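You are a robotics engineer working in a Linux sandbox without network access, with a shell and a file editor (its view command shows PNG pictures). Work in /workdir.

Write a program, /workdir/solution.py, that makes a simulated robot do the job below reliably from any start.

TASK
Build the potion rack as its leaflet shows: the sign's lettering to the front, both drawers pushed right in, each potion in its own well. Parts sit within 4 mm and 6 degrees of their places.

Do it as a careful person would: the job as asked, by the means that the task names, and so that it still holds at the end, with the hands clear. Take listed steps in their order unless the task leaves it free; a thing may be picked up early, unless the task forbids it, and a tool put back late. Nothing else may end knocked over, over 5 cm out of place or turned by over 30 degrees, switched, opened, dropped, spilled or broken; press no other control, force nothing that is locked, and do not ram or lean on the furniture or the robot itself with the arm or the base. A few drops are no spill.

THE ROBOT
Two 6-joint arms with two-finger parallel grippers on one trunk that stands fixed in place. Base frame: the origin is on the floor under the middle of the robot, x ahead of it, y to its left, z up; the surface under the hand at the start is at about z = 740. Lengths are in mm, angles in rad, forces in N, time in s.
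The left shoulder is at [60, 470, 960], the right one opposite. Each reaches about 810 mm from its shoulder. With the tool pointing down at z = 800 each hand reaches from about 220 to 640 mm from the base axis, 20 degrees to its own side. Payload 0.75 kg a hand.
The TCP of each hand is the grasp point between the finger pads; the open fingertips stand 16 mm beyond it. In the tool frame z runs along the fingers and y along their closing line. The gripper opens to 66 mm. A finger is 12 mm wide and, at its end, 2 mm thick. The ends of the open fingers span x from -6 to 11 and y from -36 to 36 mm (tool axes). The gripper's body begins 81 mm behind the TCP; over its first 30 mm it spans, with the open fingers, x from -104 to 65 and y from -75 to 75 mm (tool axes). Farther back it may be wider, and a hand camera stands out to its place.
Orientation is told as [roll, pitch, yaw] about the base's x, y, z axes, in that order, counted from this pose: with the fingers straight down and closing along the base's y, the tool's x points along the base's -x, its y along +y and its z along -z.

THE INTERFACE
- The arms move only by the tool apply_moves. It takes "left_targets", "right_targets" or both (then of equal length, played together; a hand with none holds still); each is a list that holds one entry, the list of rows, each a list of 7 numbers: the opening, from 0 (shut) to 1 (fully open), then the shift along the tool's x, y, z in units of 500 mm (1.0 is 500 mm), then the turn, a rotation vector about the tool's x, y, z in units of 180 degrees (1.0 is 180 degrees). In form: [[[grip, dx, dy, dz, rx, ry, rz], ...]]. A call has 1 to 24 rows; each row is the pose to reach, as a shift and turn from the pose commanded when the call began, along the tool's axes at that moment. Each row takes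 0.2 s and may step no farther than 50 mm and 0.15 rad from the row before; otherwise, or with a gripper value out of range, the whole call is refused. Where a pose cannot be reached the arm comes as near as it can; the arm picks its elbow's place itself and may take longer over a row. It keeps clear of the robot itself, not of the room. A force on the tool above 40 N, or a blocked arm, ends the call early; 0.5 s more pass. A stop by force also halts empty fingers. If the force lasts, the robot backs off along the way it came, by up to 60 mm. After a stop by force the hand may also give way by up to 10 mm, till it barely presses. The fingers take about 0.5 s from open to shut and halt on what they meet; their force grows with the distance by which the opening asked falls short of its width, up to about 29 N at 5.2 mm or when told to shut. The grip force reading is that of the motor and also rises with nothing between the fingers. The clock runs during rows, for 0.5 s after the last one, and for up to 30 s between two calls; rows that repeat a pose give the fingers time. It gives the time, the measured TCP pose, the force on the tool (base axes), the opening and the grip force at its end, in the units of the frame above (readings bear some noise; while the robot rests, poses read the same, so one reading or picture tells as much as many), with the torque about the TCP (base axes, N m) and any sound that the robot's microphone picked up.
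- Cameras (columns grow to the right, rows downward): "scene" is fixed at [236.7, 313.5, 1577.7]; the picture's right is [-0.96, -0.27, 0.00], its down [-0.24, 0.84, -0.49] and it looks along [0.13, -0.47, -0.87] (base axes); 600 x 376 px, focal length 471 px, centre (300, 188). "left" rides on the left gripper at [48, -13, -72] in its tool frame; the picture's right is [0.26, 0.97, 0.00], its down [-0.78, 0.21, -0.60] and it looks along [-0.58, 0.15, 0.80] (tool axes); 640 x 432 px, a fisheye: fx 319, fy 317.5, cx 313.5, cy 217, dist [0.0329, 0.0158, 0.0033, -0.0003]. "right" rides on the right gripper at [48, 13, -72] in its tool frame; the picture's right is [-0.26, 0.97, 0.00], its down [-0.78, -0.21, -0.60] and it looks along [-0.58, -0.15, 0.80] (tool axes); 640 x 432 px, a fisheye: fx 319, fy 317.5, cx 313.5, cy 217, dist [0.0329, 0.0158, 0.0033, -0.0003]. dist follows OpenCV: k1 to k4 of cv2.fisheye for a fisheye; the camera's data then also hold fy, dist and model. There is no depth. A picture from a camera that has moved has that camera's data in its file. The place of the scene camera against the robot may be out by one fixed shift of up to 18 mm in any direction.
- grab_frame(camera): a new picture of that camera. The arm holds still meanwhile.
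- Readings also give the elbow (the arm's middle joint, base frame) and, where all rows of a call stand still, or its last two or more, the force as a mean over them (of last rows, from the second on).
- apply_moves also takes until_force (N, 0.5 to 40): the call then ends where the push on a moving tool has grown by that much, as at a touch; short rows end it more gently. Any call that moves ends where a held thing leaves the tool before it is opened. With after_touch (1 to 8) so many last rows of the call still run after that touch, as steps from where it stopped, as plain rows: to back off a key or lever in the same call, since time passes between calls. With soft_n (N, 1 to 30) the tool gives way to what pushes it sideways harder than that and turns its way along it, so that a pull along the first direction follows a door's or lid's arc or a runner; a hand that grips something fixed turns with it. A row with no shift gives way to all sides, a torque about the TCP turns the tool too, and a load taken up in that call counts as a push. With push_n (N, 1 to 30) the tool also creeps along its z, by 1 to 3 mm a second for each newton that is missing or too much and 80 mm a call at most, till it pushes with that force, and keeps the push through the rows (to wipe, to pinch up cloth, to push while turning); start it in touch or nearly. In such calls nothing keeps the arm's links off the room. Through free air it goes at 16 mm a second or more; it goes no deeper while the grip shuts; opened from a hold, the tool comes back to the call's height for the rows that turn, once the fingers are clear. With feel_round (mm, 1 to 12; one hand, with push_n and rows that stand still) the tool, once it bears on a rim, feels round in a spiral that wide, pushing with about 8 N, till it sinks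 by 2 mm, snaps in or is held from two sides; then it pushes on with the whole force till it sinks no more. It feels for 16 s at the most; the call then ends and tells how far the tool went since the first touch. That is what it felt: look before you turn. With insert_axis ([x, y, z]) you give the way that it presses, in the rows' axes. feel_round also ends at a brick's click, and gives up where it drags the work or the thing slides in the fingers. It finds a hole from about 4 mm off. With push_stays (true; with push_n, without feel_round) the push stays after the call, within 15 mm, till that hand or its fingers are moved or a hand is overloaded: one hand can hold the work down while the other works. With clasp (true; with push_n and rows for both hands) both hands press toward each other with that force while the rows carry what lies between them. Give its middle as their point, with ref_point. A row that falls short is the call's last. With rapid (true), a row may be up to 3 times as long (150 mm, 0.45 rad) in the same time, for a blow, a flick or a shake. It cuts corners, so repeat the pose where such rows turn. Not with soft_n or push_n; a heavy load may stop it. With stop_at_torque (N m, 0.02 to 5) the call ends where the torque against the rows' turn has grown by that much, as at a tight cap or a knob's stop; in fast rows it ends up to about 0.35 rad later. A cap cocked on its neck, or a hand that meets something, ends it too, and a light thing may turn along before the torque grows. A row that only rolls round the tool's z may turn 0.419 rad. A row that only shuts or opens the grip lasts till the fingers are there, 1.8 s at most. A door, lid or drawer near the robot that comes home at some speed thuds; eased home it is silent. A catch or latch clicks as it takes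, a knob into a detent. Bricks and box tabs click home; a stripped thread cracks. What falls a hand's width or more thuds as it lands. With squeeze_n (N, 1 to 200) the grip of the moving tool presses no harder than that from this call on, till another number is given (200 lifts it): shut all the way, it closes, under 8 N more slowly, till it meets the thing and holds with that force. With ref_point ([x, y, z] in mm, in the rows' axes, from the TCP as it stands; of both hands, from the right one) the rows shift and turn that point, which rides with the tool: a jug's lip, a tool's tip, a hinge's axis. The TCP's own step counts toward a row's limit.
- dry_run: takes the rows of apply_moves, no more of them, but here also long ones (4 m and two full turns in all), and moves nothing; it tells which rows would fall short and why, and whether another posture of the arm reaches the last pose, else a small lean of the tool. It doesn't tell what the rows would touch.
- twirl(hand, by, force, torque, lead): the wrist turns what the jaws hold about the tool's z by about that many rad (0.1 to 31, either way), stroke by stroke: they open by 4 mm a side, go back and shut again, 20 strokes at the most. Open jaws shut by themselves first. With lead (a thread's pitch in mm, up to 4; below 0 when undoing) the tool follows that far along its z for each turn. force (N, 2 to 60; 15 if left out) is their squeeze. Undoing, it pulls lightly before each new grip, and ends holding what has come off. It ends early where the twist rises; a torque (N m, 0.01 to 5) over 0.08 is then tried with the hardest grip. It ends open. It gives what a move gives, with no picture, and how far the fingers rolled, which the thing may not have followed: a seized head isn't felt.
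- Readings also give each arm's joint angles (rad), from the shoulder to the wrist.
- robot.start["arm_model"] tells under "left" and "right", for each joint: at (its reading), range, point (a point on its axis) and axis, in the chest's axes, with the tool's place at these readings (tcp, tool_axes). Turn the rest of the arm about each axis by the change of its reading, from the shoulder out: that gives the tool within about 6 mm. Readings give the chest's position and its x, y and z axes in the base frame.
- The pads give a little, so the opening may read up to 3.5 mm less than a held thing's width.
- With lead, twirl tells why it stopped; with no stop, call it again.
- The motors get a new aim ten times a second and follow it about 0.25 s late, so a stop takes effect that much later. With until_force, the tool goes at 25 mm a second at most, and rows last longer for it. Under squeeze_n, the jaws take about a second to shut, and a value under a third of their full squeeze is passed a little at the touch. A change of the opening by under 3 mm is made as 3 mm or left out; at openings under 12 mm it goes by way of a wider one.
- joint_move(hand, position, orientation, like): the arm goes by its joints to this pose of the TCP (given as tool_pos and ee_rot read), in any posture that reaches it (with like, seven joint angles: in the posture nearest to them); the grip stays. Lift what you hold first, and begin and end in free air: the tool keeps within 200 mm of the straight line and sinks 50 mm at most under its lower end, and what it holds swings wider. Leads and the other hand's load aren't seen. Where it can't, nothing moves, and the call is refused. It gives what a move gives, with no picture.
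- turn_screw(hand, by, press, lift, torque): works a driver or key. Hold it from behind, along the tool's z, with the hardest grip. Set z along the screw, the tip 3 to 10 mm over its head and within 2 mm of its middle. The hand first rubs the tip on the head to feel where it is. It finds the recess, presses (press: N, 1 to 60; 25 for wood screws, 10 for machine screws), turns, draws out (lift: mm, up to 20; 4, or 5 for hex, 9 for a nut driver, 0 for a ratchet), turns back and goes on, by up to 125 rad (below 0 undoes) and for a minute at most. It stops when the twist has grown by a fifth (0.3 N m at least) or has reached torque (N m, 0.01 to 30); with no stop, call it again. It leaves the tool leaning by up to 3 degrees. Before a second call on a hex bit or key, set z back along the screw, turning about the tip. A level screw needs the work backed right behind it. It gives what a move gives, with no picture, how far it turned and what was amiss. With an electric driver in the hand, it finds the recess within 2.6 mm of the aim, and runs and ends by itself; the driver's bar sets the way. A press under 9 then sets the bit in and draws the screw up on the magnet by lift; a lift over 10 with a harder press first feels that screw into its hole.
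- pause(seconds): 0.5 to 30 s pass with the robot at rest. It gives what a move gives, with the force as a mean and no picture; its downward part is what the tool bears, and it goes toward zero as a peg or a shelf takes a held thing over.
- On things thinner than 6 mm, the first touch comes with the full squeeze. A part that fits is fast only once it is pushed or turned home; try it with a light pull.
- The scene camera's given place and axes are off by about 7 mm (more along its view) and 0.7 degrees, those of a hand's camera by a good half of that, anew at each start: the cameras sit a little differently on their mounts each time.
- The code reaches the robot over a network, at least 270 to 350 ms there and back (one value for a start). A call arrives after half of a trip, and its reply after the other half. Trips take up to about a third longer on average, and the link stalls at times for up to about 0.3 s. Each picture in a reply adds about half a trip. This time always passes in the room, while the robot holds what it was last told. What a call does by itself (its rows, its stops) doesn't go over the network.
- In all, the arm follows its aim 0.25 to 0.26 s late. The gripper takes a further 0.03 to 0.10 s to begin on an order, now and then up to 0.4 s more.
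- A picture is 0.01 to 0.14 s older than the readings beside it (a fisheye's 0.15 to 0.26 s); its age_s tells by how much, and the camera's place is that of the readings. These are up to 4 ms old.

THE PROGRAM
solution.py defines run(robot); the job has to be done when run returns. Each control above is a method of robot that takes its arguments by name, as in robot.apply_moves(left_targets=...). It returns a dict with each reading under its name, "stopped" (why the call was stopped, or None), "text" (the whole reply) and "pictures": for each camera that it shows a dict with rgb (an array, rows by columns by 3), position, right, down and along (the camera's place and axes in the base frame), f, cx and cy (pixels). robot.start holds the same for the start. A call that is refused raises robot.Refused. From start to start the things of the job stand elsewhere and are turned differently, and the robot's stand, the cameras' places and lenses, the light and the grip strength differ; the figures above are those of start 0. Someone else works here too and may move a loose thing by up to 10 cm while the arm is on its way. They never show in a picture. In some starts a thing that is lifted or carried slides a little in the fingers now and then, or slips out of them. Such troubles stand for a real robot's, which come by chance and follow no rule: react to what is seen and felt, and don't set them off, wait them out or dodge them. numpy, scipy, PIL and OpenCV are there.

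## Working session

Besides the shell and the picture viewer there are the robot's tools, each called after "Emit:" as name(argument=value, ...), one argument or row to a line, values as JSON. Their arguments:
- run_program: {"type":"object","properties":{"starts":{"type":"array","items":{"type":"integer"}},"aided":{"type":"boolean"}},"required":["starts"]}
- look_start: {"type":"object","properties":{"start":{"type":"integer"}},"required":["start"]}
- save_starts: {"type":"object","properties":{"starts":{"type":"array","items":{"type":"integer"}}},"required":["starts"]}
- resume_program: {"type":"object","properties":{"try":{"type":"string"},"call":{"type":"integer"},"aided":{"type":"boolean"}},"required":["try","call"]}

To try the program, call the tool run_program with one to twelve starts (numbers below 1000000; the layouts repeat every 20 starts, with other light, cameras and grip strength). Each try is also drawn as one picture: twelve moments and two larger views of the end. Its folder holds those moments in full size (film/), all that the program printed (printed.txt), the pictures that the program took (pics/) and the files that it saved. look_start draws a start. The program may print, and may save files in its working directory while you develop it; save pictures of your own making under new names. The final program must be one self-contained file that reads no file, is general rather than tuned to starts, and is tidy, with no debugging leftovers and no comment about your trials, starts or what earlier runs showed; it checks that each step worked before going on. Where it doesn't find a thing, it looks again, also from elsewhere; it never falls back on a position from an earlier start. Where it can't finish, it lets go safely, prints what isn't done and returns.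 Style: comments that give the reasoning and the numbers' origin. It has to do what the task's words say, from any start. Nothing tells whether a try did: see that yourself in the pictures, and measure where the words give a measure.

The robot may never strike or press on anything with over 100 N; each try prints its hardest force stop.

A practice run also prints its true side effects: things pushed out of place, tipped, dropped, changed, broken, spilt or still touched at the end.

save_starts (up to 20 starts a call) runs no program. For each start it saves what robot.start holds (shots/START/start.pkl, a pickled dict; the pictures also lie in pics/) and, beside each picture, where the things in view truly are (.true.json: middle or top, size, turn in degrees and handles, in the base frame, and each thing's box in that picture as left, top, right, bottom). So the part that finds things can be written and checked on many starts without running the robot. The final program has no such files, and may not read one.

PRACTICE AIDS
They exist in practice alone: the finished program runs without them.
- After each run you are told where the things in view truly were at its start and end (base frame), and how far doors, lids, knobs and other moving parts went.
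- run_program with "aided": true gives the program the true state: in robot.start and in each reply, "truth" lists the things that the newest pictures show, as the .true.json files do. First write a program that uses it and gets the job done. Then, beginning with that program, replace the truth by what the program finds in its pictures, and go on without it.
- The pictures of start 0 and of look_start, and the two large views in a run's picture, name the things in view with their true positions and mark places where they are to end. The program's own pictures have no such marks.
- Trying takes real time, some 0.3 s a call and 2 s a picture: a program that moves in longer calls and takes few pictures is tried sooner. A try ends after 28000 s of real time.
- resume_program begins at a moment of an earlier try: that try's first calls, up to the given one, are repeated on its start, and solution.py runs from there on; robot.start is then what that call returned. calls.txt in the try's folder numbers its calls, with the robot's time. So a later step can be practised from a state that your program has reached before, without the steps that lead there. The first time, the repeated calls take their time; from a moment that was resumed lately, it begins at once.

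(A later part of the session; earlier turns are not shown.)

```bash
cd /workdir && cat src/i_act.py src/k_seat.py src/l_stock.py src/m_job.py
```

```text
from h_places import *

# ----------------------------------------------------------------------------
# Taking a part, passing it on and setting it down
# ----------------------------------------------------------------------------


def travel(bench, arm, tool):
    """Brings the hand to a true pose along a path that clears everything."""
    arm.resync()
    path = plan_path(bench, arm, arm.error.joints_for(tool))
    if path is None:
        raise Mishap(f"no free path for the {arm.name} arm")
    arm.trim[:] = 0
    arm.play(path)


def park(bench, arm):
    """High and off to its own side, out of the other arm's way and of the scene camera's view."""
    parked = pose(arm.kinematics.shoulder + (250, -20 * arm.kinematics.hand_sign, 60), FINGERS_DOWN)
    if apart(arm.hand.pose, parked)[0] > 60:
        travel(bench, arm, parked)


def viewpoint(bench, arm, target, direction, distance):
    """The rating and the tool's pose for a view of the target from about that direction and distance."""
    random = np.random.default_rng(0)
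    directions = unit(unit(np.asarray(direction, float)) + random.normal(0, 0.25, (60, 3)) * np.linspace(0, 1.5, 60)[:, None])
    cameras = []
    for along in directions:
        right = unit(np.cross(along, (0.1, 1, 0)))
        camera = pose(target - along * distance, np.column_stack([right, np.cross(along, right), along]))
        cameras += [camera @ turn(EZ, roll) for roll in range(0, 360, 20)]
    # The fingers fill the lower half of the picture, so the target is put 15 degrees above the middle.
    tools = np.array(cameras) @ turn(EX, -15) @ inv(arm.camera.local)
    flaws = posture_flaw(arm, tools) + 10 * (1 - np.array(cameras)[:, :3, 2] @ directions[0])
    for k in np.argsort(flaws)[:40]:
        if flaws[k] < np.inf and room_at(bench, arm, arm.error.joints_for(tools[k])) > 22:
            return flaws[k], tools[k]
    return np.inf, None


def sight(bench, arm, part):
    bench.look(arm, part)
    if part.doubtful:
        raise Mishap(f"the {part.name} isn't where it was")


def close_on(bench, part, hold):
    """Comes at the part along the fingers, checking its place twice on the way, and shuts them on it."""
    arm, grasp = hold.arm, hold.grasp

    def tool(back):
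        return part.pose @ hold.twin @ grasp.tool @ shift(z=-back)

    arm.opening = grasp.wide
    part.failures[arm, grasp] += 1  # until it has worked
    planned = tool(0)
    travel(bench, arm, tool(STAND_OFF))
    for _ in range(2):
        sight(bench, arm, part)
        moved_off = max(np.divide(apart(planned, tool(0)), (8, 8))) > 1
        if part.parent is None and (moved_off or any(other.doubtful for other in bench.parts)):
            raise Mishap(f"things have moved, so the grasp of the {part.name} has to be planned anew")
        if not part.seen:
            raise Mishap(f"the {arm.name} hand's camera can't see the {part.name}")
        arm.settle(tool(NEAR_OFF), 1.5, 1.0, 3)
    arm.move(tool(0), 8)
    if apart(arm.hand.pose, tool(0))[0] < 6:
        arm.settle(tool(0), 1.5, 1.0, 2)
        arm.grip(0)
    if not grasp.fits(arm.width):
        arm.grip(min(arm.width + 6, grasp.wide))
        arm.move(arm.hand.pose @ shift(z=-STAND_OFF), 10)
        raise Mishap(f"the fingers missed the {part.name}")
    part.failures[arm, grasp] -= 1


def hold_fast(part, hold):
    arm = hold.arm
    arm.held, arm.grasp = part, hold.grasp
    part.attach(arm.hand, hold.grasp.tool, PINCH)
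    if part.place:
        part.place.part = part.place = None


def has_slid(arm):
    """Whether the part has left its planned grasp by more than the plan's clearances allow. If so, notes the real one."""
    grasp, real = arm.grasp, inv(arm.held.local)
    if max(np.divide(apart(grasp.tool, real), (4, 5))) < 1:
        return False
    arm.grasp = Grasp(real, grasp.width, grasp.flaw, grasp.seating_flaw)
    return True


def let_go(arm):
    """Opens the fingers a little and draws them back the way they came."""
    part, where = arm.held, arm.held.pose
    arm.held = None
    if part.parent is arm.hand:
        part.lay(where, 1.5, 2)
    arm.grip(arm.grasp.loose)
    arm.move(arm.hand.pose @ shift(z=-STAND_OFF), 10)


def pick_up(bench, part, hold):
    arm = hold.arm
    park(bench, bench.other(arm))
    close_on(bench, part, hold)
    part.origin = part.pose
    hold_fast(part, hold)
    arm.move(shift(z=LIFT) @ arm.hand.pose, 8)
    sight(bench, arm, part)


def hand_over(bench, part, giver, taker, meeting):
    travel(bench, giver, meeting @ inv(part.local))
    sight(bench, giver, part)
    part.doubt = part.doubt + spread(3, 1, shift(*part.shape.middle))  # the two hands' errors differ by about so much
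    close_on(bench, part, taker)
    hold_fast(part, taker)
    let_go(giver)
    sight(bench, taker.arm, part)
    park(bench, giver)


def put_down(bench, arm, spot):
    part = arm.held
    travel(bench, arm, shift(z=LIFT) @ spot @ inv(part.local))
    sight(bench, arm, part)
    arm.move(shift(z=6) @ spot @ inv(part.local), 10)
    postures = arm.line(spot @ inv(part.local), 2)
    arm.play(postures)
    arm.play(postures[-1:], force=-2 * EZ)
    let_go(arm)
    part.lay(shift(z=spot[2, 3] - part.pose[2, 3]) @ part.pose, 2, 3)
    sight(bench, arm, part)
from j_find import *

# ----------------------------------------------------------------------------
# Feeling a part into its place
# ----------------------------------------------------------------------------


class Seating:
    """One attempt along one way. command is the displacement that the arm is told, which a touch keeps it from."""

    PUSH = 2.5  # N: enough to stay in touch, too little to twist a part in the fingers
    DRAG = 4.0  # N: above the friction of that push, well under the 10 N that shift the board

    def __init__(self, bench, arm, place, way):
        self.bench, self.arm, self.part, self.place, self.way = bench, arm, arm.held, place, way
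        self.command = way.entry.copy()

    def tool(self, displacement):
        return self.place.pose @ self.way.displaced(displacement) @ inv(self.part.local)

    @property
    def displacement(self):
        return self.way.displacement(inv(self.place.pose) @ self.part.pose)

    def depth(self, displacement):
        return (displacement - self.way.entry)[:3] @ self.way.inward

    def lean(self, command, push=PUSH, rows=2):
        commands = np.linspace(self.command, command, rows + 1)[1:]
        self.arm.play([self.arm.error.joints_for(self.tool(step)) for step in commands], force=push * self.way.inward)
        self.command = command

    def land(self):
        for mm in 20, 6:
            self.arm.move(self.tool(self.way.before(mm)), 10)
            sight(self.bench, self.arm, self.part)
            if has_slid(self.arm):
                raise Mishap(f"the {self.part.name} has slid in the fingers")
        self.arm.settle(self.tool(self.way.before(5)), 0.9, 0.4, 3)
        self.arm.play(self.arm.line(self.tool(self.way.entry), 2))
        self.lean(self.way.entry)

    def sweep(self, direction, goal, deep_enough):
        """Drags the part until it is there, has dropped in or is blocked, and then eases off to a light lean."""
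        inward, most = self.way.inward, 2 + self.DRAG * self.arm.give(direction)
        while True:
            now = self.displacement
            lead = (self.command - now)[:3] @ direction
            step = inward * max(self.depth(now) - self.depth(self.command), 0)
            if self.depth(now) > deep_enough or now[:3] @ direction > goal or lead > most:
                self.command = self.command + np.concatenate([step - direction * max(lead - most / 3, 0), np.zeros(3)])
                return
            self.lean(self.command + np.concatenate([step + direction * np.clip(most / 4, 1, 2), np.zeros(3)]))

    def press_home(self):
        """Straightens the part while it still leans on the walls, then pushes, and rocks it if it binds."""
        way = self.way
        halfway = way.inward * (self.depth(way.end) - self.depth(self.command)) / 3
        self.lean(np.concatenate([self.command[:3] + halfway, way.end[3:]]), rows=5)
        self.lean(way.end, rows=5)
        for push in 4, 6, 9, None:
            sight(self.bench, self.arm, self.part)
            if self.depth(way.end) - self.depth(self.displacement) < 1.5:
                return True
            if push:
                for across in np.delete(np.eye(3), np.abs(way.inward).argmax(), axis=0):
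                    for sign in 1, -1, 0:
                        self.lean(way.end + sign * np.concatenate([2 * across, 1.5 * across]), push)
        return False

    def back_out(self):
        now, self.arm.trim[:] = self.displacement, 0
        self.arm.move(self.tool(now - np.concatenate([self.way.inward * (self.depth(now) + 18), np.zeros(3)])), 6)

    def run(self):
        self.land()
        for sweep in self.way.sweeps:
            self.sweep(*sweep)
        sight(self.bench, self.arm, self.part)
        if self.depth(self.displacement) > 2.2 and self.press_home():
            self.lean(self.displacement, 1)
            return True
        self.back_out()
        return False


def seat(bench, part, hold, place):
    """Fits the held part in and lets go. The retries take turns among the ways that need the same posture."""
    arm = hold.arm
    part.relabel(inv(hold.twin))
    arm.grasp = Grasp(hold.twin @ hold.grasp.tool, hold.grasp.width, hold.grasp.flaw, hold.grasp.seating_flaw)
    ways = [hold.way] + [way for way in place.ways if way is not hold.way and np.array_equal(way.pivot, hold.way.pivot)]
    travel(bench, arm, Seating(bench, arm, place, hold.way).tool(hold.way.before(20)))
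    for way in itertools.islice(itertools.cycle(ways), 4):
        if Seating(bench, arm, place, way).run():
            let_go(arm)
            # Its place guides it sideways. How deep it has gone and how it leans is for the picture to tell.
            guide = np.where(np.abs(way.inward), 2, place.play[:3] / 2 + 0.2)
            part.put(place.pose @ shift(*way.end[:3]), None, spread(guide, (1.5, 1.5, 0.5 if way.inward[2] else 1.5)))
            sight(bench, arm, part)
            return
    part.failures[arm, hold.grasp] += 1
    raise Mishap(f"the {place.title} didn't go in")


def push_drawer(bench, drawer, place):
    """Pushes a drawer that stands in its bay right in, with the shut fingertips on its knob."""
    knob, options, obstacles = apply(place.pose, (-42.5, 0, 18)), [], bench.obstacles(drawer)
    way_left = max((inv(drawer.pose) @ place.pose)[0, 3], 0)
    for arm, tilt, yaw, flip in itertools.product(bench.arms, (20, 32, 45), (-40, -20, 0, 20, 40), (0, 180)):
        tool = shift(*knob) @ turn(EZ, yaw) @ turn(EY, -tilt) @ pose(axes=FINGERS_DOWN) @ turn(EZ, flip)
        corner = np.array([4.4 + 5 * np.sign(tool[0, 0]), 0, 16])  # the one of the fingertips' corners that leads
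        tools = np.array([shift(-back) @ tool @ shift(*-corner) for back in (-2, way_left / 2, way_left + 12)])
        flaw = posture_flaw(arm, tools).max() + abs(yaw) / 50 + apart(arm.hand.pose, tool)[0] / 200
        if flaw < np.inf:
            options.append((flaw + crowding(arm, 0, tools, obstacles) + crowding(arm, PEEP, tools[2:], obstacles), arm, tools))
    flaw, arm, tools = min(options, key=lambda option: option[0], default=(np.inf, None, None))
    if flaw == np.inf:
        raise Mishap(f"no hand can reach the {place.title}'s knob")
    park(bench, bench.other(arm))
    arm.opening = PEEP
    travel(bench, arm, tools[2])
    sight(bench, arm, drawer)
    arm.grip(0)
    arm.settle(drawer.pose @ shift(-7) @ inv(place.pose) @ tools[0])
    postures = arm.line(tools[0], 3)
    arm.play(postures)
    arm.play(postures[-1:] * 2, force=3 * place.pose[:3, 0])
    drawer.lay(place.pose, 3, 1)
    arm.move(shift(-30) @ tools[0], 10)
    arm.grip(PEEP)
    sight(bench, arm, drawer)
from k_seat import *

# ----------------------------------------------------------------------------
# Taking stock: at the start, and after every mishap
# ----------------------------------------------------------------------------

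# Points in the plinth's frame and the directions from which to look at them. The first two show the two
# groups of parts, and with the rest the views take in the whole board and the bench beside it.
ROUND = (((0, 200, 30), (0.5, 0, -1)), ((-10, -220, 0), (0.5, 0, -1)), ((-100, -60, 0), (0, 0, -1)),
         ((-10, -220, 0), (0.2, 0.6, -1)), ((60, -120, 0), (0.2, 0.3, -1)), ((-80, -360, 0), (0, 0, -1)),
         ((-100, 100, 0), (0, 0, -1)), ((0, 200, 30), (0.3, -0.6, -1)), ((60, 120, 0), (0.2, -0.3, -1)), ((-40, 360, 0), (0, 0, -1)))


def go_to_see(bench, arms, target, direction, distance=320):
    """Brings the best placed of these hands to a view of the target. Gives that arm, or None if none can."""
    options = [(*viewpoint(bench, arm, target, direction, distance), arm) for arm in arms if not arm.held]
    _, tool, arm = min(options, key=lambda option: option[0])
    if tool is None:
        return None
    park(bench, bench.other(arm))
    arm.opening = OPENING
    travel(bench, arm, tool)
    return arm


def find_rack(bench):
    """Anchors the frame on the plinth and tells each arm where it stands against it. Gives the two views."""
    views = []
    for arm in bench.arms[::-1]:
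        picture, elsewhere = bench.robot.start["pictures"][arm.name], [(0, 0), (-60, -120), (-60, 120), (60, -200), (60, 200)]
        bench.calibrate_camera(arm, picture)
        seen = None if arm.aim_is_exact else see_plinth(arm, bench.view(arm, picture))  # once it has moved, that picture is stale
        while seen is None:
            if not elsewhere:
                raise Stuck(f"the {arm.name} hand's camera doesn't find the plinth")
            if go_to_see(bench, [arm], apply(bench.plinth.pose, (*elsewhere.pop(0), 0)), (0.4, 0, -1), 360):
                picture = bench.picture(arm)
                seen = see_plinth(arm, bench.view(arm, picture))
        if not views:
            bench.plinth.local = shift(*seen[:2, 3], BOARD_LEVEL) @ turn(EZ, np.arctan2(seen[1, 0], seen[0, 0]) / DEG)
        arm.error.unanchor(bench.plinth.pose[:3, 3])
        arm.error.learn(arm.q, bench.plinth.pose @ inv(seen) @ arm.hand.pose, spread(3, 0.5))
        views.append(bench.look(arm, picture=picture))
    return views


def seek(bench, search, part, tumbled, reach):
    """Tries the part's last pose and the rails, and then the bench within reach (mm) of where it was."""
    area = bench.plinth.pose[:2, 3] + np.array([(-230, -460), (190, 460)])
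    likely = [(bench.board.pose @ shift(x, y) @ turn(EZ, yaw + half), 1)
              for name, x, y, yaw, _ in RAILS for half in (0, 180) if name == part.name]
    if part.drift is not None:
        middle = apply(part.pose, part.shape.middle)[:2]
        area = np.clip(middle + [[-reach], [reach]], *area)
        likely = [(part.pose, 4)] + [(where, lean) for where, lean in likely if within(area, where[:2, 3])]
    elif search.find(part, likely):
        return True
    rests = [np.eye(4)] + TUMBLES[part.kind] * tumbled
    leans = [0] + [12] * tumbled  # a fallen part may lie across a rail or another part
    return search.find(part, likely + [guess for lean in leans for guess in search.suggestions(part.name, area, rests, lean)])


def find_missing(bench, views=()):
    """Looks from ever more places until all parts are known: round where a part was, then all over the bench."""
    views, first_time = list(views), not bench.parts
    sights = [(apply(part.pose, part.shape.middle), direction) for part in bench.missing[:1] if not first_time
              for direction in ((0.3, 0, -1), (0.4, 0.6, -1), (0.4, -0.6, -1))]
    sights += [(apply(bench.plinth.pose, target), direction) for target, direction in ROUND]
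    for count, (target, direction) in enumerate(sights, 1):
        arm = go_to_see(bench, bench.arms, target, direction)
        views = views[-4:] + ([bench.look(arm)] if arm else [])
        if arm and count >= 2:
            search = Search(views, bench.board, [body for body in bench.things[1:] if body.parent is None])
            for part in list(bench.missing):
                if seek(bench, search, part, not first_time or count > 4, 170 if count <= 3 else 1000):
                    bench.missing.remove(part)
                    bench.parts.append(part)
            if not bench.missing:
                return
    raise Mishap("can't find the " + " and the ".join(part.name for part in bench.missing))


def get_clear(bench, arm):
    """Draws a hand that is close to things away from them, by whichever way leaves it the most room."""
    if room_at(bench, arm, arm.q) < 10:
        back, options = -arm.hand.pose[:3, 2], []
        for direction in (EZ, back, unit(EZ + back), -EX) if arm.held else (back, unit(EZ + back), EZ):
            goal = shift(*40 * direction) @ arm.hand.pose
            if arm.kinematics.stretch(arm.kinematics.tool(arm.error.joints_for(goal))) < 602:
                options.append((sum(min(room_at(bench, arm, q), 10) for q in arm.line(goal, 6)) - len(options), goal))
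        if options:
            arm.trim[:] = 0
            arm.move(max(options, key=lambda option: option[0])[1], 8)


def take_stock(bench):
    """Finds out what the hands still hold, gets them clear, and finds again whatever isn't where it was."""
    for arm in bench.arms:
        part = arm.held
        if part:
            arm.grip(0)
            if not arm.grasp.fits(arm.width):
                print(f"the {part.name} has slipped out")
                arm.held, part.doubtful = None, True
                part.lay(shift(z=BOARD_LEVEL - apply(part.pose, part.shape.corners)[:, 2].min()) @ part.pose, 5, 5)
        get_clear(bench, arm)
        if arm.held:
            part.doubt = 9 * part.drift
            sight(bench, arm, part)
            has_slid(arm)
    for part in [part for part in bench.parts if part.doubtful and part.parent is None]:
        bench.lose(part)
    if bench.missing:
        find_missing(bench)
from l_stock import *

# ----------------------------------------------------------------------------
# The job
# ----------------------------------------------------------------------------


def sits(part, place):
    """Well inside the task's 4 mm and 6 degrees, which leaves room for the pictures' error."""
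    relative = inv(place.plinth.pose @ place.local) @ part.pose
    off = np.linalg.norm(apply(relative, part.shape.middle) - part.shape.middle)
    turned = min(apart(twin, relative)[1] for twin in symmetries_of(part.name))
    if part.kind == "potion":
        turned = np.arccos(min(relative[2, 2], 1)) / DEG
    return off < 2.8 and turned < 4.5


def in_bay(part, place):
    off = to_twist(inv(place.pose) @ part.pose)
    return part.kind == "drawer" and (np.abs(off + (25, 0, 0, 0, 0, 0)) < (30, 6, 3, 0.1, 0.1, 0.2)).all()


def settle_in(part, place):
    """From now on the part counts as built in."""
    part.relabel(min(symmetries_of(part.name), key=lambda twin: apart(part.pose @ twin, place.pose)[1]))
    place.part, part.place = part, place
    part.keep_to_place()


def advance(bench, places):
    """Takes the next step toward filling one of these open places: the one that is easiest to fill."""
    held = [arm.held for arm in bench.arms if arm.held]
    pairs = [(part, place) for place in places for part in held or bench.parts if part.name == place.name and not part.place]
    for part, place in pairs * (not held):
        if sits(part, place):
            return settle_in(part, place)
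        if in_bay(part, place):
            return push_drawer(bench, part, place)
    options = [(route, part, place) for part, place in pairs if (route := plan_route(bench, part, place))]
    if not options:
        raise Stuck(f"there is no way to bring the {places[0].title} to its place")
    route, part, place = min(options, key=lambda option: option[0].flaw)
    arm = route.first.arm
    if not held:
        pick_up(bench, part, route.first)
        if has_slid(arm):
            return
    if route.seat:
        seat(bench, part, route.seat, place)
    elif route.taker:
        hand_over(bench, part, arm, route.taker, route.meeting)
    else:
        put_down(bench, arm, route.spot)


def inspect(bench, places):
    """Measures the finished rack afresh from two sides. Gives the places whose parts don't sit."""
    views, faulty = [], []
    for side in 1, -1:
        arm = go_to_see(bench, bench.arms, apply(bench.plinth.pose, (-10, 0, 80)), (1, 0.6 * side, -1), 270)
        views += [bench.look(arm)] if arm else []
    for place in places:
        part = place.part
        part.doubt = spread(2, 2, shift(*part.shape.middle))
        fit = Fit(views, bench.things, [part]).run()
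        part.doubtful = fit.misses(part, 0.35, 20)
        if part.doubtful or not sits(part, place):
            faulty.append(place)
        else:
            part.keep_to_place()
    return faulty


def build(bench, steps):
    """Works through the leaflet's steps. After a mishap it takes stock and goes on from what it finds."""
    everywhere, tries = sum(steps, []), collections.Counter()
    find_missing(bench, find_rack(bench))
    while True:
        places = next(filter(None, ([place for place in step if not place.part] for step in steps)), [])
        # A part takes up to five turns of this loop when all goes well; twenty leave room for several mishaps.
        tries[tuple(places)] += 1
        if tries[tuple(places)] > (20 if places else 4):
            raise Stuck("too many tries")
        try:
            take_stock(bench)
            if places:
                advance(bench, places)
                continue
            faulty = inspect(bench, everywhere)
        except Mishap as mishap:
            print(mishap)
            continue
        for place in faulty:
            place.part.place = place.part = None
        if any(place.name in ("side", "divider", "tread") for place in faulty):
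            raise Stuck("a part with others built round it isn't seen to sit")
        if not faulty:
            return


def withdraw(bench):
    """Sets down whatever is still held where it was taken from, and takes the hands away."""
    for arm in bench.arms:
        try:
            get_clear(bench, arm)
            if arm.held:
                put_down(bench, arm, arm.held.origin)
            park(bench, arm)
        except Mishap as mishap:
            print(mishap)


def run(robot):
    bench = Bench(robot)
    steps = leaflet_steps(bench.plinth)
    try:
        build(bench, steps)
    except (Stuck, Mishap) as reason:
        print("giving up:", reason)
    withdraw(bench)
    undone = [place.title for step in steps for place in step if not place.part]
    print("not in place: " + ", ".join(undone) if undone else "the rack is built")
```

```bash
cd /workdir && cat src/j_find.py exp/dev.py tools/replay.py
```

```text
from i_act import *

# ----------------------------------------------------------------------------
# Finding things that may be anywhere
# ----------------------------------------------------------------------------

# The turns that put each kind of part on its other resting faces.
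ON_SIDE, ON_OTHER_SIDE, ON_BACK, ON_FRONT, ON_HEAD = (turn(*how) for how in ((EX, 90), (EX, -90), (EY, 90), (EY, -90), (EY, 180)))
TUMBLES = {"side": [ON_SIDE, ON_OTHER_SIDE], "divider": [ON_SIDE], "tread": [ON_HEAD, ON_BACK], "sign": [ON_BACK, ON_FRONT],
           "drawer": [ON_SIDE, ON_OTHER_SIDE, ON_BACK, ON_HEAD], "potion": [ON_SIDE]}


BEARINGS = unit(RANDOM.normal(size=(400, 3)))


@functools.lru_cache(None)
def skin_of(name):
    """Points spread evenly over a shape, their normals and materials, and the area that each shows to each bearing."""
    shape, found = SHAPES[name], []
    for eye in shape.middle + 2000 * BEARINGS[:100]:
        rays = unit(shape.middle + RANDOM.uniform(-1, 1, (80, 3)) * shape.radius - eye)
        depth, solid, normal = shape.cast(eye, rays)
        found.append(np.column_stack([eye + rays * np.minimum(depth, 1e6)[:, None], normal, shape.materials[solid]])[depth < np.inf])
    found = RANDOM.permutation(np.vstack(found))[:200]
    points, normals = found[:, :3], found[:, 3:6]
    free = np.array([shape.cast(point + 0.1 * normal, BEARINGS)[0] == np.inf for point, normal in zip(points, normals)])
    area = np.maximum(normals @ BEARINGS.T, 0) * free
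    return points, normals, found[:, 6].astype(int), (area / (area.mean(1, keepdims=True) + 0.03)).T


def within(area, points):
    return ((points > area[0]) & (points < area[1])).all(-1)


def density(tone, mean, deviation):
    """A normal density over the tones, bar a constant. Whole faces vary less than their rims, hence the 0.7."""
    return np.exp(-0.5 * (((tone - mean) / (0.7 * deviation)) ** 2).sum(-1)) / (0.7 * deviation).prod(-1)


class Clues:
    """What the colours of one picture, at half its size, tell about things that aren't known yet.

    A pixel speaks for a material as far as its colour is likelier for that than for what else could be
    there: the known thing at that pixel, or whatever is common in the picture.
    """

    def __init__(self, view, known):
        self.view, coarse = view, view.rgb[::2, ::2]
        self.width, self.pixels = coarse.shape[1], 2.0 * np.indices(coarse.shape[:2])[::-1].reshape(2, -1).T
        self.rays, self.tone = view.rays(self.pixels), tones(coarse).reshape(-1, 3) - view.cast
        self.densities = np.array([[density(self.tone, mean, deviation * slack) for mean, deviation in zip(means, TONE_SPREAD)]
                                   for means, slack in zip(TONES, TONE_SLACK)], np.float32)
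        cell = TONE_SPREAD[0] / 2
        bins = tuple(((self.tone - self.tone.min(0)) / cell).astype(int).T)
        counts = np.zeros(np.max(bins, 1) + 1)
        np.add.at(counts, bins, 1)
        self.common = (gaussian_filter(counts, 1)[bins] / len(self.tone) + 1e-5) * (2 * np.pi) ** 1.5 / cell.prod()
        self.otherwise, self.depth = self.common.copy(), np.full(len(self.tone), np.inf)
        self.explain(known)

    def explain(self, bodies):
        depth, _, material, upward, _ = self.view.render(bodies, self.pixels)
        nearer = depth < self.depth
        self.depth[nearer] = depth[nearer]
        self.otherwise[nearer] = (self.common + density(self.tone, *expected_tones(material, upward)))[nearer] / 2

    def promising_rays(self, name, area, count):
        eye, rays = self.view.camera.pose[:3, 3], self.rays
        ground = eye + rays * (BOARD_LEVEL - eye[2]) / np.minimum(rays[:, 2:], -0.01)
        odds = self.densities[np.unique(SHAPES[name].materials)].max((0, 1)) / self.otherwise
        promise = np.log(np.maximum(odds, 1)) ** 3 * (self.view.shows(self.pixels) & within(area, ground[:, :2])) + 1e-12
        return rays[RANDOM.choice(len(promise), count, p=promise / promise.sum())]

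    def rate(self, name, axes, origins):
        """The evidence that the thing would account for in each pose, weighted by its share of the picture."""
        points, normals, materials, areas = skin_of(name)
        eye = self.view.camera.pose
        sight = points @ (eye[:3, :3].T @ axes).transpose(0, 2, 1) + apply(inv(eye), origins)[:, None]
        distance, pixels = np.linalg.norm(sight, axis=2), self.view.project(sight)
        shown = self.view.shows(pixels)
        index = (pixels * shown[..., None] / 2 + 0.5).astype(int) @ (1, self.width)
        shown &= distance < self.depth[index] + 10
        bearing = (((eye[:3, 3] - origins)[:, None] @ axes)[:, 0] - SHAPES[name].middle) @ BEARINGS.T
        odds = self.densities[materials, (axes[:, 2] @ normals.T < 0.7).astype(int), index] / self.otherwise[index]
        return (areas[bearing.argmax(1)] * shown * np.log(0.05 + odds) / distance).sum(1)


class Search:
    """Finds parts in a few pictures: their colours suggest poses, and their edges decide among them.

    A guess is a row of: resting face, x and y of the middle, yaw, and two angles of lean.
    """

    def __init__(self, views, board, things):
        ground = Body("ground", board.pose, SHAPES["ground"])
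        self.views, self.board, self.things = views, board, list(things)
        self.clues = [Clues(view, [ground, board, *things]) for view in views]
        # The heights of the broad surfaces on which a part could have come to rest, on a 5 mm grid.
        grid = np.stack([*np.mgrid[0:800:5, -700:700:5], np.full((160, 280), BOARD_LEVEL - 9)], -1).reshape(-1, 3)
        eye, heights = np.array([400, 0, 1e4]), grid[:, 2]
        for body in board, *things:
            reach = body.shape.cast(apply(inv(body.pose), eye), unit(grid - eye) @ body.pose[:3, :3])[0]
            heights = np.maximum(heights, eye[2] + reach * unit(grid - eye)[:, 2])
        self.levels = cv2.morphologyEx(heights.reshape(160, 280), cv2.MORPH_OPEN, np.ones((7, 7)))

    def _poses(self, shape, rests, guesses):
        axes = Rotation.from_euler("zxy", guesses[:, 3:]).as_matrix() @ rests[guesses[:, 0].astype(int)]
        cells = np.clip((guesses[:, 1:3] + (0, 700)) / 5 + 0.5, 0, (159, 279)).astype(int)
        lowest = (axes[:, 2] @ (shape.corners - shape.middle).T).min(1)
        return axes, np.column_stack([guesses[:, 1:3], self.levels[cells[:, 0], cells[:, 1]] - lowest]) - axes @ shape.middle

    def _first_guesses(self, name, area, rests, lean, clues, count=1000):
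        """Each one puts some point of the thing on some promising pixel."""
        rays, eye = clues.promising_rays(name, area, count), clues.view.camera.pose[:3, 3]
        guesses = np.column_stack([RANDOM.integers(len(rests), size=count), np.zeros((count, 2)),
                                   RANDOM.uniform(-np.pi, np.pi, count), RANDOM.normal(0, lean * DEG, (count, 2))])
        points = RANDOM.choice(skin_of(name)[0], count)[..., None]
        for _ in range(3):
            axes, origins = self._poses(SHAPES[name], rests, guesses)
            at = origins + (axes @ points)[..., 0]
            guesses[:, 1:3] += (eye + rays * (at[:, 2:] - eye[2]) / np.minimum(rays[:, 2:], -0.2) - at)[:, :2]
        return guesses

    def suggestions(self, name, area, rests, lean):
        """Breeds poses that cover the pixels which speak for the thing. Gives the best few that differ."""
        shape, rests = SHAPES[name], np.array(rests)[:, :3, :3]
        guesses = np.vstack([self._first_guesses(name, area, rests, lean, clues) for clues in self.clues for _ in rests])
        for scale in 1, 0.7, 0.5, 0.3, 0.2, 0.1, 0:
            axes, origins = self._poses(shape, rests, guesses)
            values = np.concatenate([sum(clues.rate(name, axes[k:k + 500], origins[k:k + 500]) for clues in self.clues)
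                                     for k in range(0, len(guesses), 500)])
            values[~within(area, guesses[:, 1:3])] = -np.inf
            order = np.argsort(-values)
            niches = np.round(guesses[order, :4] / (1, 15 + shape.radius / 2, 15 + shape.radius / 2, 0.8))
            best = order[np.sort(np.unique(niches, axis=0, return_index=True)[1])[:int(15 + 45 * scale)]]
            steps = RANDOM.normal(0, (0, shape.radius / 6, shape.radius / 6, 0.25, lean * DEG / 2, lean * DEG / 2), (25, len(best), 6))
            guesses = (guesses[best] + steps * scale * (np.arange(25) > 0)[:, None, None]).reshape(-1, 6)
        kept = []
        for where in (pose(origins[k], axes[k]) for k in best if values[k] > 0):
            if not any(alike(name, where, other) for other in kept) and not self._clashes(shape, where):
                kept.append(where)
        return [(where, lean / 2) for where in kept[:8]]

    def _clashes(self, shape, where):
        """Whether it cuts into a known thing or coincides with one. The plinth's slots are only drawn on it."""
        return any(gap(shape, where, body.shape, body.pose) < -3.5
                   or np.linalg.norm(apply(where, shape.middle) - apply(body.pose, body.shape.middle)) < 6
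                   for body in self.things if body.name != "plinth")

    def find(self, part, poses):
        """Puts the part at the best of these poses, once fitted, if the pictures bear it out. Each comes with its lean."""
        found, last = [], part.pose
        for where, lean in poses:
            level = inv(where) @ shift(*apply(where, part.shape.middle))
            part.put(where, None, spread((5, 5, 0.7 + lean / 2), (0.7 + lean, 0.7 + lean, 9), level))
            fit = Fit(self.views, [self.board, *self.things, part], [part]).run()
            count, share = fit.support(part)
            # A right pose has three quarters of its edge points or more, a wrong one seldom half.
            if count >= 25 and share > 0.65 and not self._clashes(part.shape, part.pose):
                found.append((count * (share - 0.55), part.pose, fit.doubt_of(part)))
            fit.restore(fit.priors)
        part.local = last
        if found:
            _, where, doubt = max(found, key=lambda one: one[0])
            part.lay(where, 1, 1)
            part.doubt = part.doubt + doubt
            self.things.append(part)
            for clues in self.clues:
                clues.explain([part])
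        return bool(found)


def alike(name, a, b):
    middle = SHAPES[name].middle
    turned = min(apart(a @ twin, b)[1] for twin in symmetries_of(name))
    return np.linalg.norm(apply(a, middle) - apply(b, middle)) < 8 and turned < 15


def guess_plinth(view):
    """The plinth is redder than the board round it, in any light. Slides its outline over a plan view in 5 mm cells."""
    cells = np.stack([*np.mgrid[200:800:5, -450:450:5], np.full((120, 180), BOARD_LEVEL + PLINTH_TOP)], -1)
    pixels = view.pixels(cells)
    tone, shown = tones(view.sample(pixels) ** (1 / GAMMA)), view.shows(pixels)
    # Neither the black fingers nor the white leaflet have a say.
    shown &= tone[..., 0] > np.percentile(tone[shown][:, 0], 75) - 0.7
    shown &= tone[..., 1] > np.median(tone[shown][:, 1]) - 0.1
    redness = tone[..., 1] - tone[..., 2]
    redness = np.clip(redness - np.median(redness[shown]), -0.15, 0.3) * shown
    guesses = []
    for yaw in range(-45, 46, 3):
        around = np.stack([*np.mgrid[-170:171:5, -170:171:5], np.zeros((69, 69))], -1) @ rot(EZ * yaw * DEG)
        outside = (np.abs(around) - SHAPES["plinth"].high)[..., :2].max(-1) - 0.1
        (inner, n), (outer, m) = ([cv2.filter2D(np.float32(image), -1, np.float32(zone), borderType=cv2.BORDER_CONSTANT)
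                                   for image in (redness, shown)] for zone in (outside < 0, (outside > 0) & (outside < 30)))
        score = (inner / (n + 1) - outer / (m + 1)) * np.sqrt(np.abs(n * m) / (n + m + 1))
        guesses.append((score.max(), shift(*cells.reshape(-1, 3)[score.argmax(), :2], BOARD_LEVEL) @ turn(EZ, yaw)))
    return max(guesses, key=lambda guess: guess[0])[1]


def see_plinth(arm, view):
    """The plinth's pose by this hand's readings, which may be tilted by their error; None if it isn't in view."""
    guess, doubt = guess_plinth(view), spread((6, 6, 14), (4, 4, 3))
    for stray in np.zeros(6), *RANDOM.multivariate_normal(np.zeros(6), doubt, 5):
        plinth = Body("plinth", guess @ from_twist(stray), SHAPES["plinth"], doubt=doubt)
        board = Body("board", np.eye(4), SHAPES["board"], plinth)
        count, share = Fit([view], [plinth, board, *arm.bodies], [plinth, board]).run(balance=True).support(plinth)
        if count > 60 and share > 0.85:
            return plinth.pose
    return None
import pickle, time, traceback, builtins, sys, os
np.set_printoptions(precision=1,suppress=True,linewidth=200)
LOG=open('log.txt','w')
def log(*a): builtins.print(*a,file=LOG,flush=True)
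def print(*a): builtins.print(f'[{DEV["calls"]}]',*a);log(f'[{DEV["calls"]}] !!',*a)
def P(x,y,z,r=0,p=0,w=0): return shift(x,y,z)@turn(EZ,w)@turn(EY,p)@turn(EX,r)@pose(axes=FINGERS_DOWN)
def tw(T): t=to_twist(T);return np.r_[t[:3],t[3:]/DEG]
def overlay(view,edges,scale=1.5):
    im=cv2.resize(np.clip(view.rgb[...,::-1],0,255).astype('u1'),None,fx=scale,fy=scale,interpolation=cv2.INTER_CUBIC)
    if edges is not None and len(edges.owner):
        off=edges.offsets();pl,w,_=edges.match(off,0.8)
        for p,ww in zip(edges.pixels+off[:,None]*edges.across,w):
            cv2.circle(im,tuple(((p+.5)*scale*16-8).astype(int)),16,(255,255,0) if ww>0.45 else (255,0,255),-1,cv2.LINE_AA,4)
    return im[::-1,::-1].copy() if view.bend is not None else im
DEV=dict(n=0,calls=0,truth=None,fit=None,P=None,seen={})
KIND={'stepped side':'side','drawer divider':'divider','bottle tread':'tread','herb drawer':'drawer','potions sign':'sign'}
def truthpose(t): return shift(t['centre'][0],t['centre'][1],t['foot_top_z'][0])@turn(EZ,t['yaw']+90)
def _truth(T):
    DEV['truth']=T
    for t in T:
        if t['name']=='potion rack plinth': DEV['P']=truthpose(t)
class Spy:
    def __init__(s,robot): s.robot=robot;s.start=robot.start;s.Refused=robot.Refused;_truth(robot.start.get('truth') or [])
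    def __getattr__(s,name):
        def call(**k):
            try: r=getattr(s.robot,name)(**k)
            except s.Refused as e: print('REFUSED',name,e);raise
            DEV['calls']+=1;DEV['reply']=r
            if r.get('truth'): _truth(r['truth'])
            if 'out of reach' in r.get('text',''): log('   SHORT',[l for l in r['text'].split('\n') if 'out of reach' in l])
            if r.get('stopped'): log('   STOPPED',DEV['calls'],r['stopped'])
            for l in r.get('text','').split('\n'):
                if 'sound' in l.lower() or 'heard' in l.lower(): log('   SOUND',DEV['calls'],l)
            return r
        return call
def after(cls,name,fn):
    old=getattr(cls,name)
    def new(self,*a,**k):
        r=old(self,*a,**k);fn(self,r,*a,**k);return r
    setattr(cls,name,new)
def announce(name,fn):
    old=globals()[name]
    def new(*a,**k):
        log(f'[{DEV["calls"]}] {name}',fn(*a,**k));return old(*a,**k)
    globals()[name]=new
def _note(self,r,reply):
    q=np.delete(reply[self.name+'_joint angles'],2)
    if np.abs(q-self.q).max()>0.05: print('POSTURE DIFFERS',q.tolist(),self.q.round(3).tolist())
after(Arm,'note',_note)
_keep=Bench.keep
def keep(self,arm,fit):
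    DEV['fit']=fit
    for e in fit.edges: cv2.imwrite(f'fit{DEV["calls"]:04d}.jpg',overlay(e.view,e),[cv2.IMWRITE_JPEG_QUALITY,85])
    DEV['before']=arm.error.true_pose(arm.q);DEV['raw']={p:p.pose for p in self.parts};_keep(self,arm,fit)
Bench.keep=keep
def terr(b,part):
    T=[t for t in DEV['truth'] or [] if KIND.get(t['name'],t['name'])==part.name]
    if not T or DEV['P'] is None: return ''
    c=apply(DEV['P']@inv(b.plinth.pose)@part.pose,part.shape.middle);t=min(T,key=lambda t:np.linalg.norm(t['centre']-c));return f' err{c-t["centre"]}'
def _look(self,ok,arm,part=None,picture=None):
    f=DEV['fit'];S=lambda *p:'%d,%.2f'%f.support(*p)
    s=f'   look{DEV["calls"]} {arm.name[0]} marks={S(*self.landmarks)} hand{tw(inv(DEV["before"])@arm.hand.pose)}'
    if part:
        s+=f' {part.name}={S(part)}'
        if part.parent is arm.hand: s+=f' w={arm.width} slid{np.array(apart(arm.grasp.tool,inv(part.local)))}'
        s+=f' at{tw(inv(self.plinth.pose)@part.pose)}'+terr(self,part)
    log(s,*[f'{p.name}:{S(p)}' for p in self.parts if p is not part and f.misses(p,0.5,15)],*['DOUBT:'+p.name for p in self.parts if p.doubtful])
after(Bench,'look',_look)
after(Seating,'lean',lambda self,r,*a,**k:log(f'      lean{DEV["calls"]} cmd{self.command} now{self.displacement} F{self.arm.force} depth {self.depth(self.displacement):.1f}'))
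after(Seating,'run',lambda self,r:(log if r else print)('    seating',self.place.title,'->',r,self.displacement))
_sweep=Seating.sweep
def sweep(self,*a): log('    sweep',a,self.displacement);return _sweep(self,*a)
Seating.sweep=sweep
def desc(h,where=None):
    g=h.grasp;s=f"{h.arm.name[0].upper()} {h.flaw:.1f} p{g.pinch.round()}"
    if where is not None:
        T=where@h.twin@g.tool;s+=f" z{(T[:3,2]*10).round()} cam{(T[:3,0]*10).round()} str{h.arm.kinematics.stretch(T):.0f}"
    return s.replace('. ',' ').replace('.]',']').replace('  ',' ')
announce('pick_up',lambda b,p,h:f'{p.name} {desc(h,p.pose)}')
announce('seat',lambda b,p,h,pl:f'{pl.title} {desc(h,pl.pose)} pivot{h.way.pivot} entry{h.way.entry}')
announce('hand_over',lambda b,p,g,t,m:f'{p.name} {m[:3,3]} {desc(t,m)}')
announce('put_down',lambda b,a,s:tw(s))
announce('push_drawer',lambda b,d,pl:pl.title)
announce('find_missing',lambda b,v=():[p.name for p in b.missing])
announce('settle_in',lambda p,pl:f'{pl.title} {tw(inv(pl.plinth.pose@pl.local)@p.pose)}')
announce('inspect',lambda b,pl:'')
_seek=seek
def seek(b,s,p,*a):
    t=time.time();r=_seek(b,s,p,*a);log(f'   seek {p.name} {a} {r} {tw(inv(b.plinth.pose)@p.pose) if r else ""}{terr(b,p) if r else ""} {time.time()-t:.0f}s');return r
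seek.__name__='seek'
_sits=sits
def sits(p,pl):
    r=_sits(p,pl);o=tw(inv(pl.plinth.pose@pl.local)@p.pose)
    if np.abs(o[:3]).max()<15: log('   sits',pl.title,r,o,'%d,%.2f'%DEV['last'].support(p))
    return r
after(Fit,'run',lambda self,r,**k:DEV.update(last=self))
class Pk(pickle.Pickler):
    def persistent_id(s,o):
        if isinstance(o,Spy): return ('robot',0)
        if isinstance(o,Shape):
            for k,v in {**SHAPES,**FINGER_SHAPES}.items():
                if v is o: return ('shape',k)
    def reducer_override(s,o):
        if isinstance(o,type) and o.__module__==Bench.__module__ and o.__name__ in globals(): return eval,('__import__("builtins").CLASSES["%s"]'%o.__name__,)
        return NotImplemented
builtins.CLASSES=globals()
def checkpoint(b):
    with open(f'state{DEV["calls"]}.pkl','wb') as f: Pk(f).dump((b,DEV['calls'],DEV['P']))
def restore(robot,path):
    class Up(pickle.Unpickler):
        def persistent_load(s,p): return robot if p[0]=='robot' else {**SHAPES,**FINGER_SHAPES}[p[1]]
    b,DEV['calls'],DEV['P']=Up(open(path,'rb')).load()
    steps=leaflet_steps(b.plinth);places={p.title:p for s in steps for p in s}
    for p in b.parts:
        if p.place: p.place=places[p.place.title];p.place.part=p
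    return b,steps
_stock=take_stock
def take_stock(b):
    if DEV.get('ck')!=DEV['calls']: checkpoint(b);DEV['ck']=DEV['calls'];log('== checkpoint',DEV['calls'])
    return _stock(b)
RESUME=None
_run=run
def run(robot):
    global Bench,leaflet_steps,find_rack,find_missing
    t0=time.time();robot=Spy(robot)
    try:
        if RESUME:
            b,steps=restore(robot,RESUME);fm=find_missing
            find_rack=lambda b:'skip';find_missing=lambda b,v=():None if v=='skip' else fm(b,v)
            HOOK(b,steps) if 'HOOK' in globals() else None
            try: build(b,steps)
            except (Stuck,Mishap) as e: print('giving up',e)
            withdraw(b)
        else: _run(robot)
    except Exception: print(traceback.format_exc()[-1500:])
    print('real %.0f s'%(time.time()-t0))
"""Offline access to a dev run: state(run, call) -> bench at the last checkpoint; pic(run, call) -> (arm name, picture)."""
from off import *
import builtins,re,sys
builtins.CLASSES=globals()
def calls(run,pre,ext): return sorted(int(re.search(pre+r'(\d+)',f).group(1)) for f in glob.glob(f'{run}/{pre}*.{ext}'))
def load(path,robot=None):
    class Up(pickle.Unpickler):
        def persistent_load(s,p): return robot if p[0]=='robot' else {**SHAPES,**FINGER_SHAPES}[p[1]]
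    return Up(open(path,'rb')).load()
def state(run,call):
    n=max(c for c in calls(run,'state','pkl') if c<=call)
    return load(f'{run}/state{n}.pkl')[0]
def pic(run,call):
    fs=[f for f in sorted(glob.glob(f'{run}/pics/*.png')) if '/000_' not in f];k=[c for c in calls(run,'fit','jpg') if c].index(call)
    p=json.load(open(fs[k][:-3]+'json'));p['rgb']=cv2.imread(fs[k])[...,::-1].copy()
    return ('left' if 'left' in os.path.basename(fs[k]) else 'right'),p
def draw(view,edges=None,scale=1.5,flip=True):
    im=cv2.resize(np.clip(view.rgb[...,::-1],0,255).astype('u1'),None,fx=scale,fy=scale,interpolation=cv2.INTER_CUBIC)
    if edges is not None and len(edges.owner):
        off=edges.offsets();pl,w,_=edges.match(off,0.8)
        for p,ww in zip(edges.pixels+off[:,None]*edges.across,w):
            cv2.circle(im,tuple(((p+.5)*scale*16-8).astype(int)),16 if scale<2.5 else 28,(255,255,0) if ww>0.45 else (255,0,255),-1,cv2.LINE_AA,4)
    return im[::-1,::-1].copy() if flip else im
def grid(ims,cols,path):
    ims=list(ims);H=max(i.shape[0] for i in ims);W=max(i.shape[1] for i in ims)
    ims=[np.pad(i,((0,H-i.shape[0]),(0,W-i.shape[1]),(0,0))) for i in ims]
    while len(ims)%cols: ims.append(ims[0]*0)
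    cv2.imwrite(path,np.vstack([np.hstack(ims[i:i+cols]) for i in range(0,len(ims),cols)]))
```

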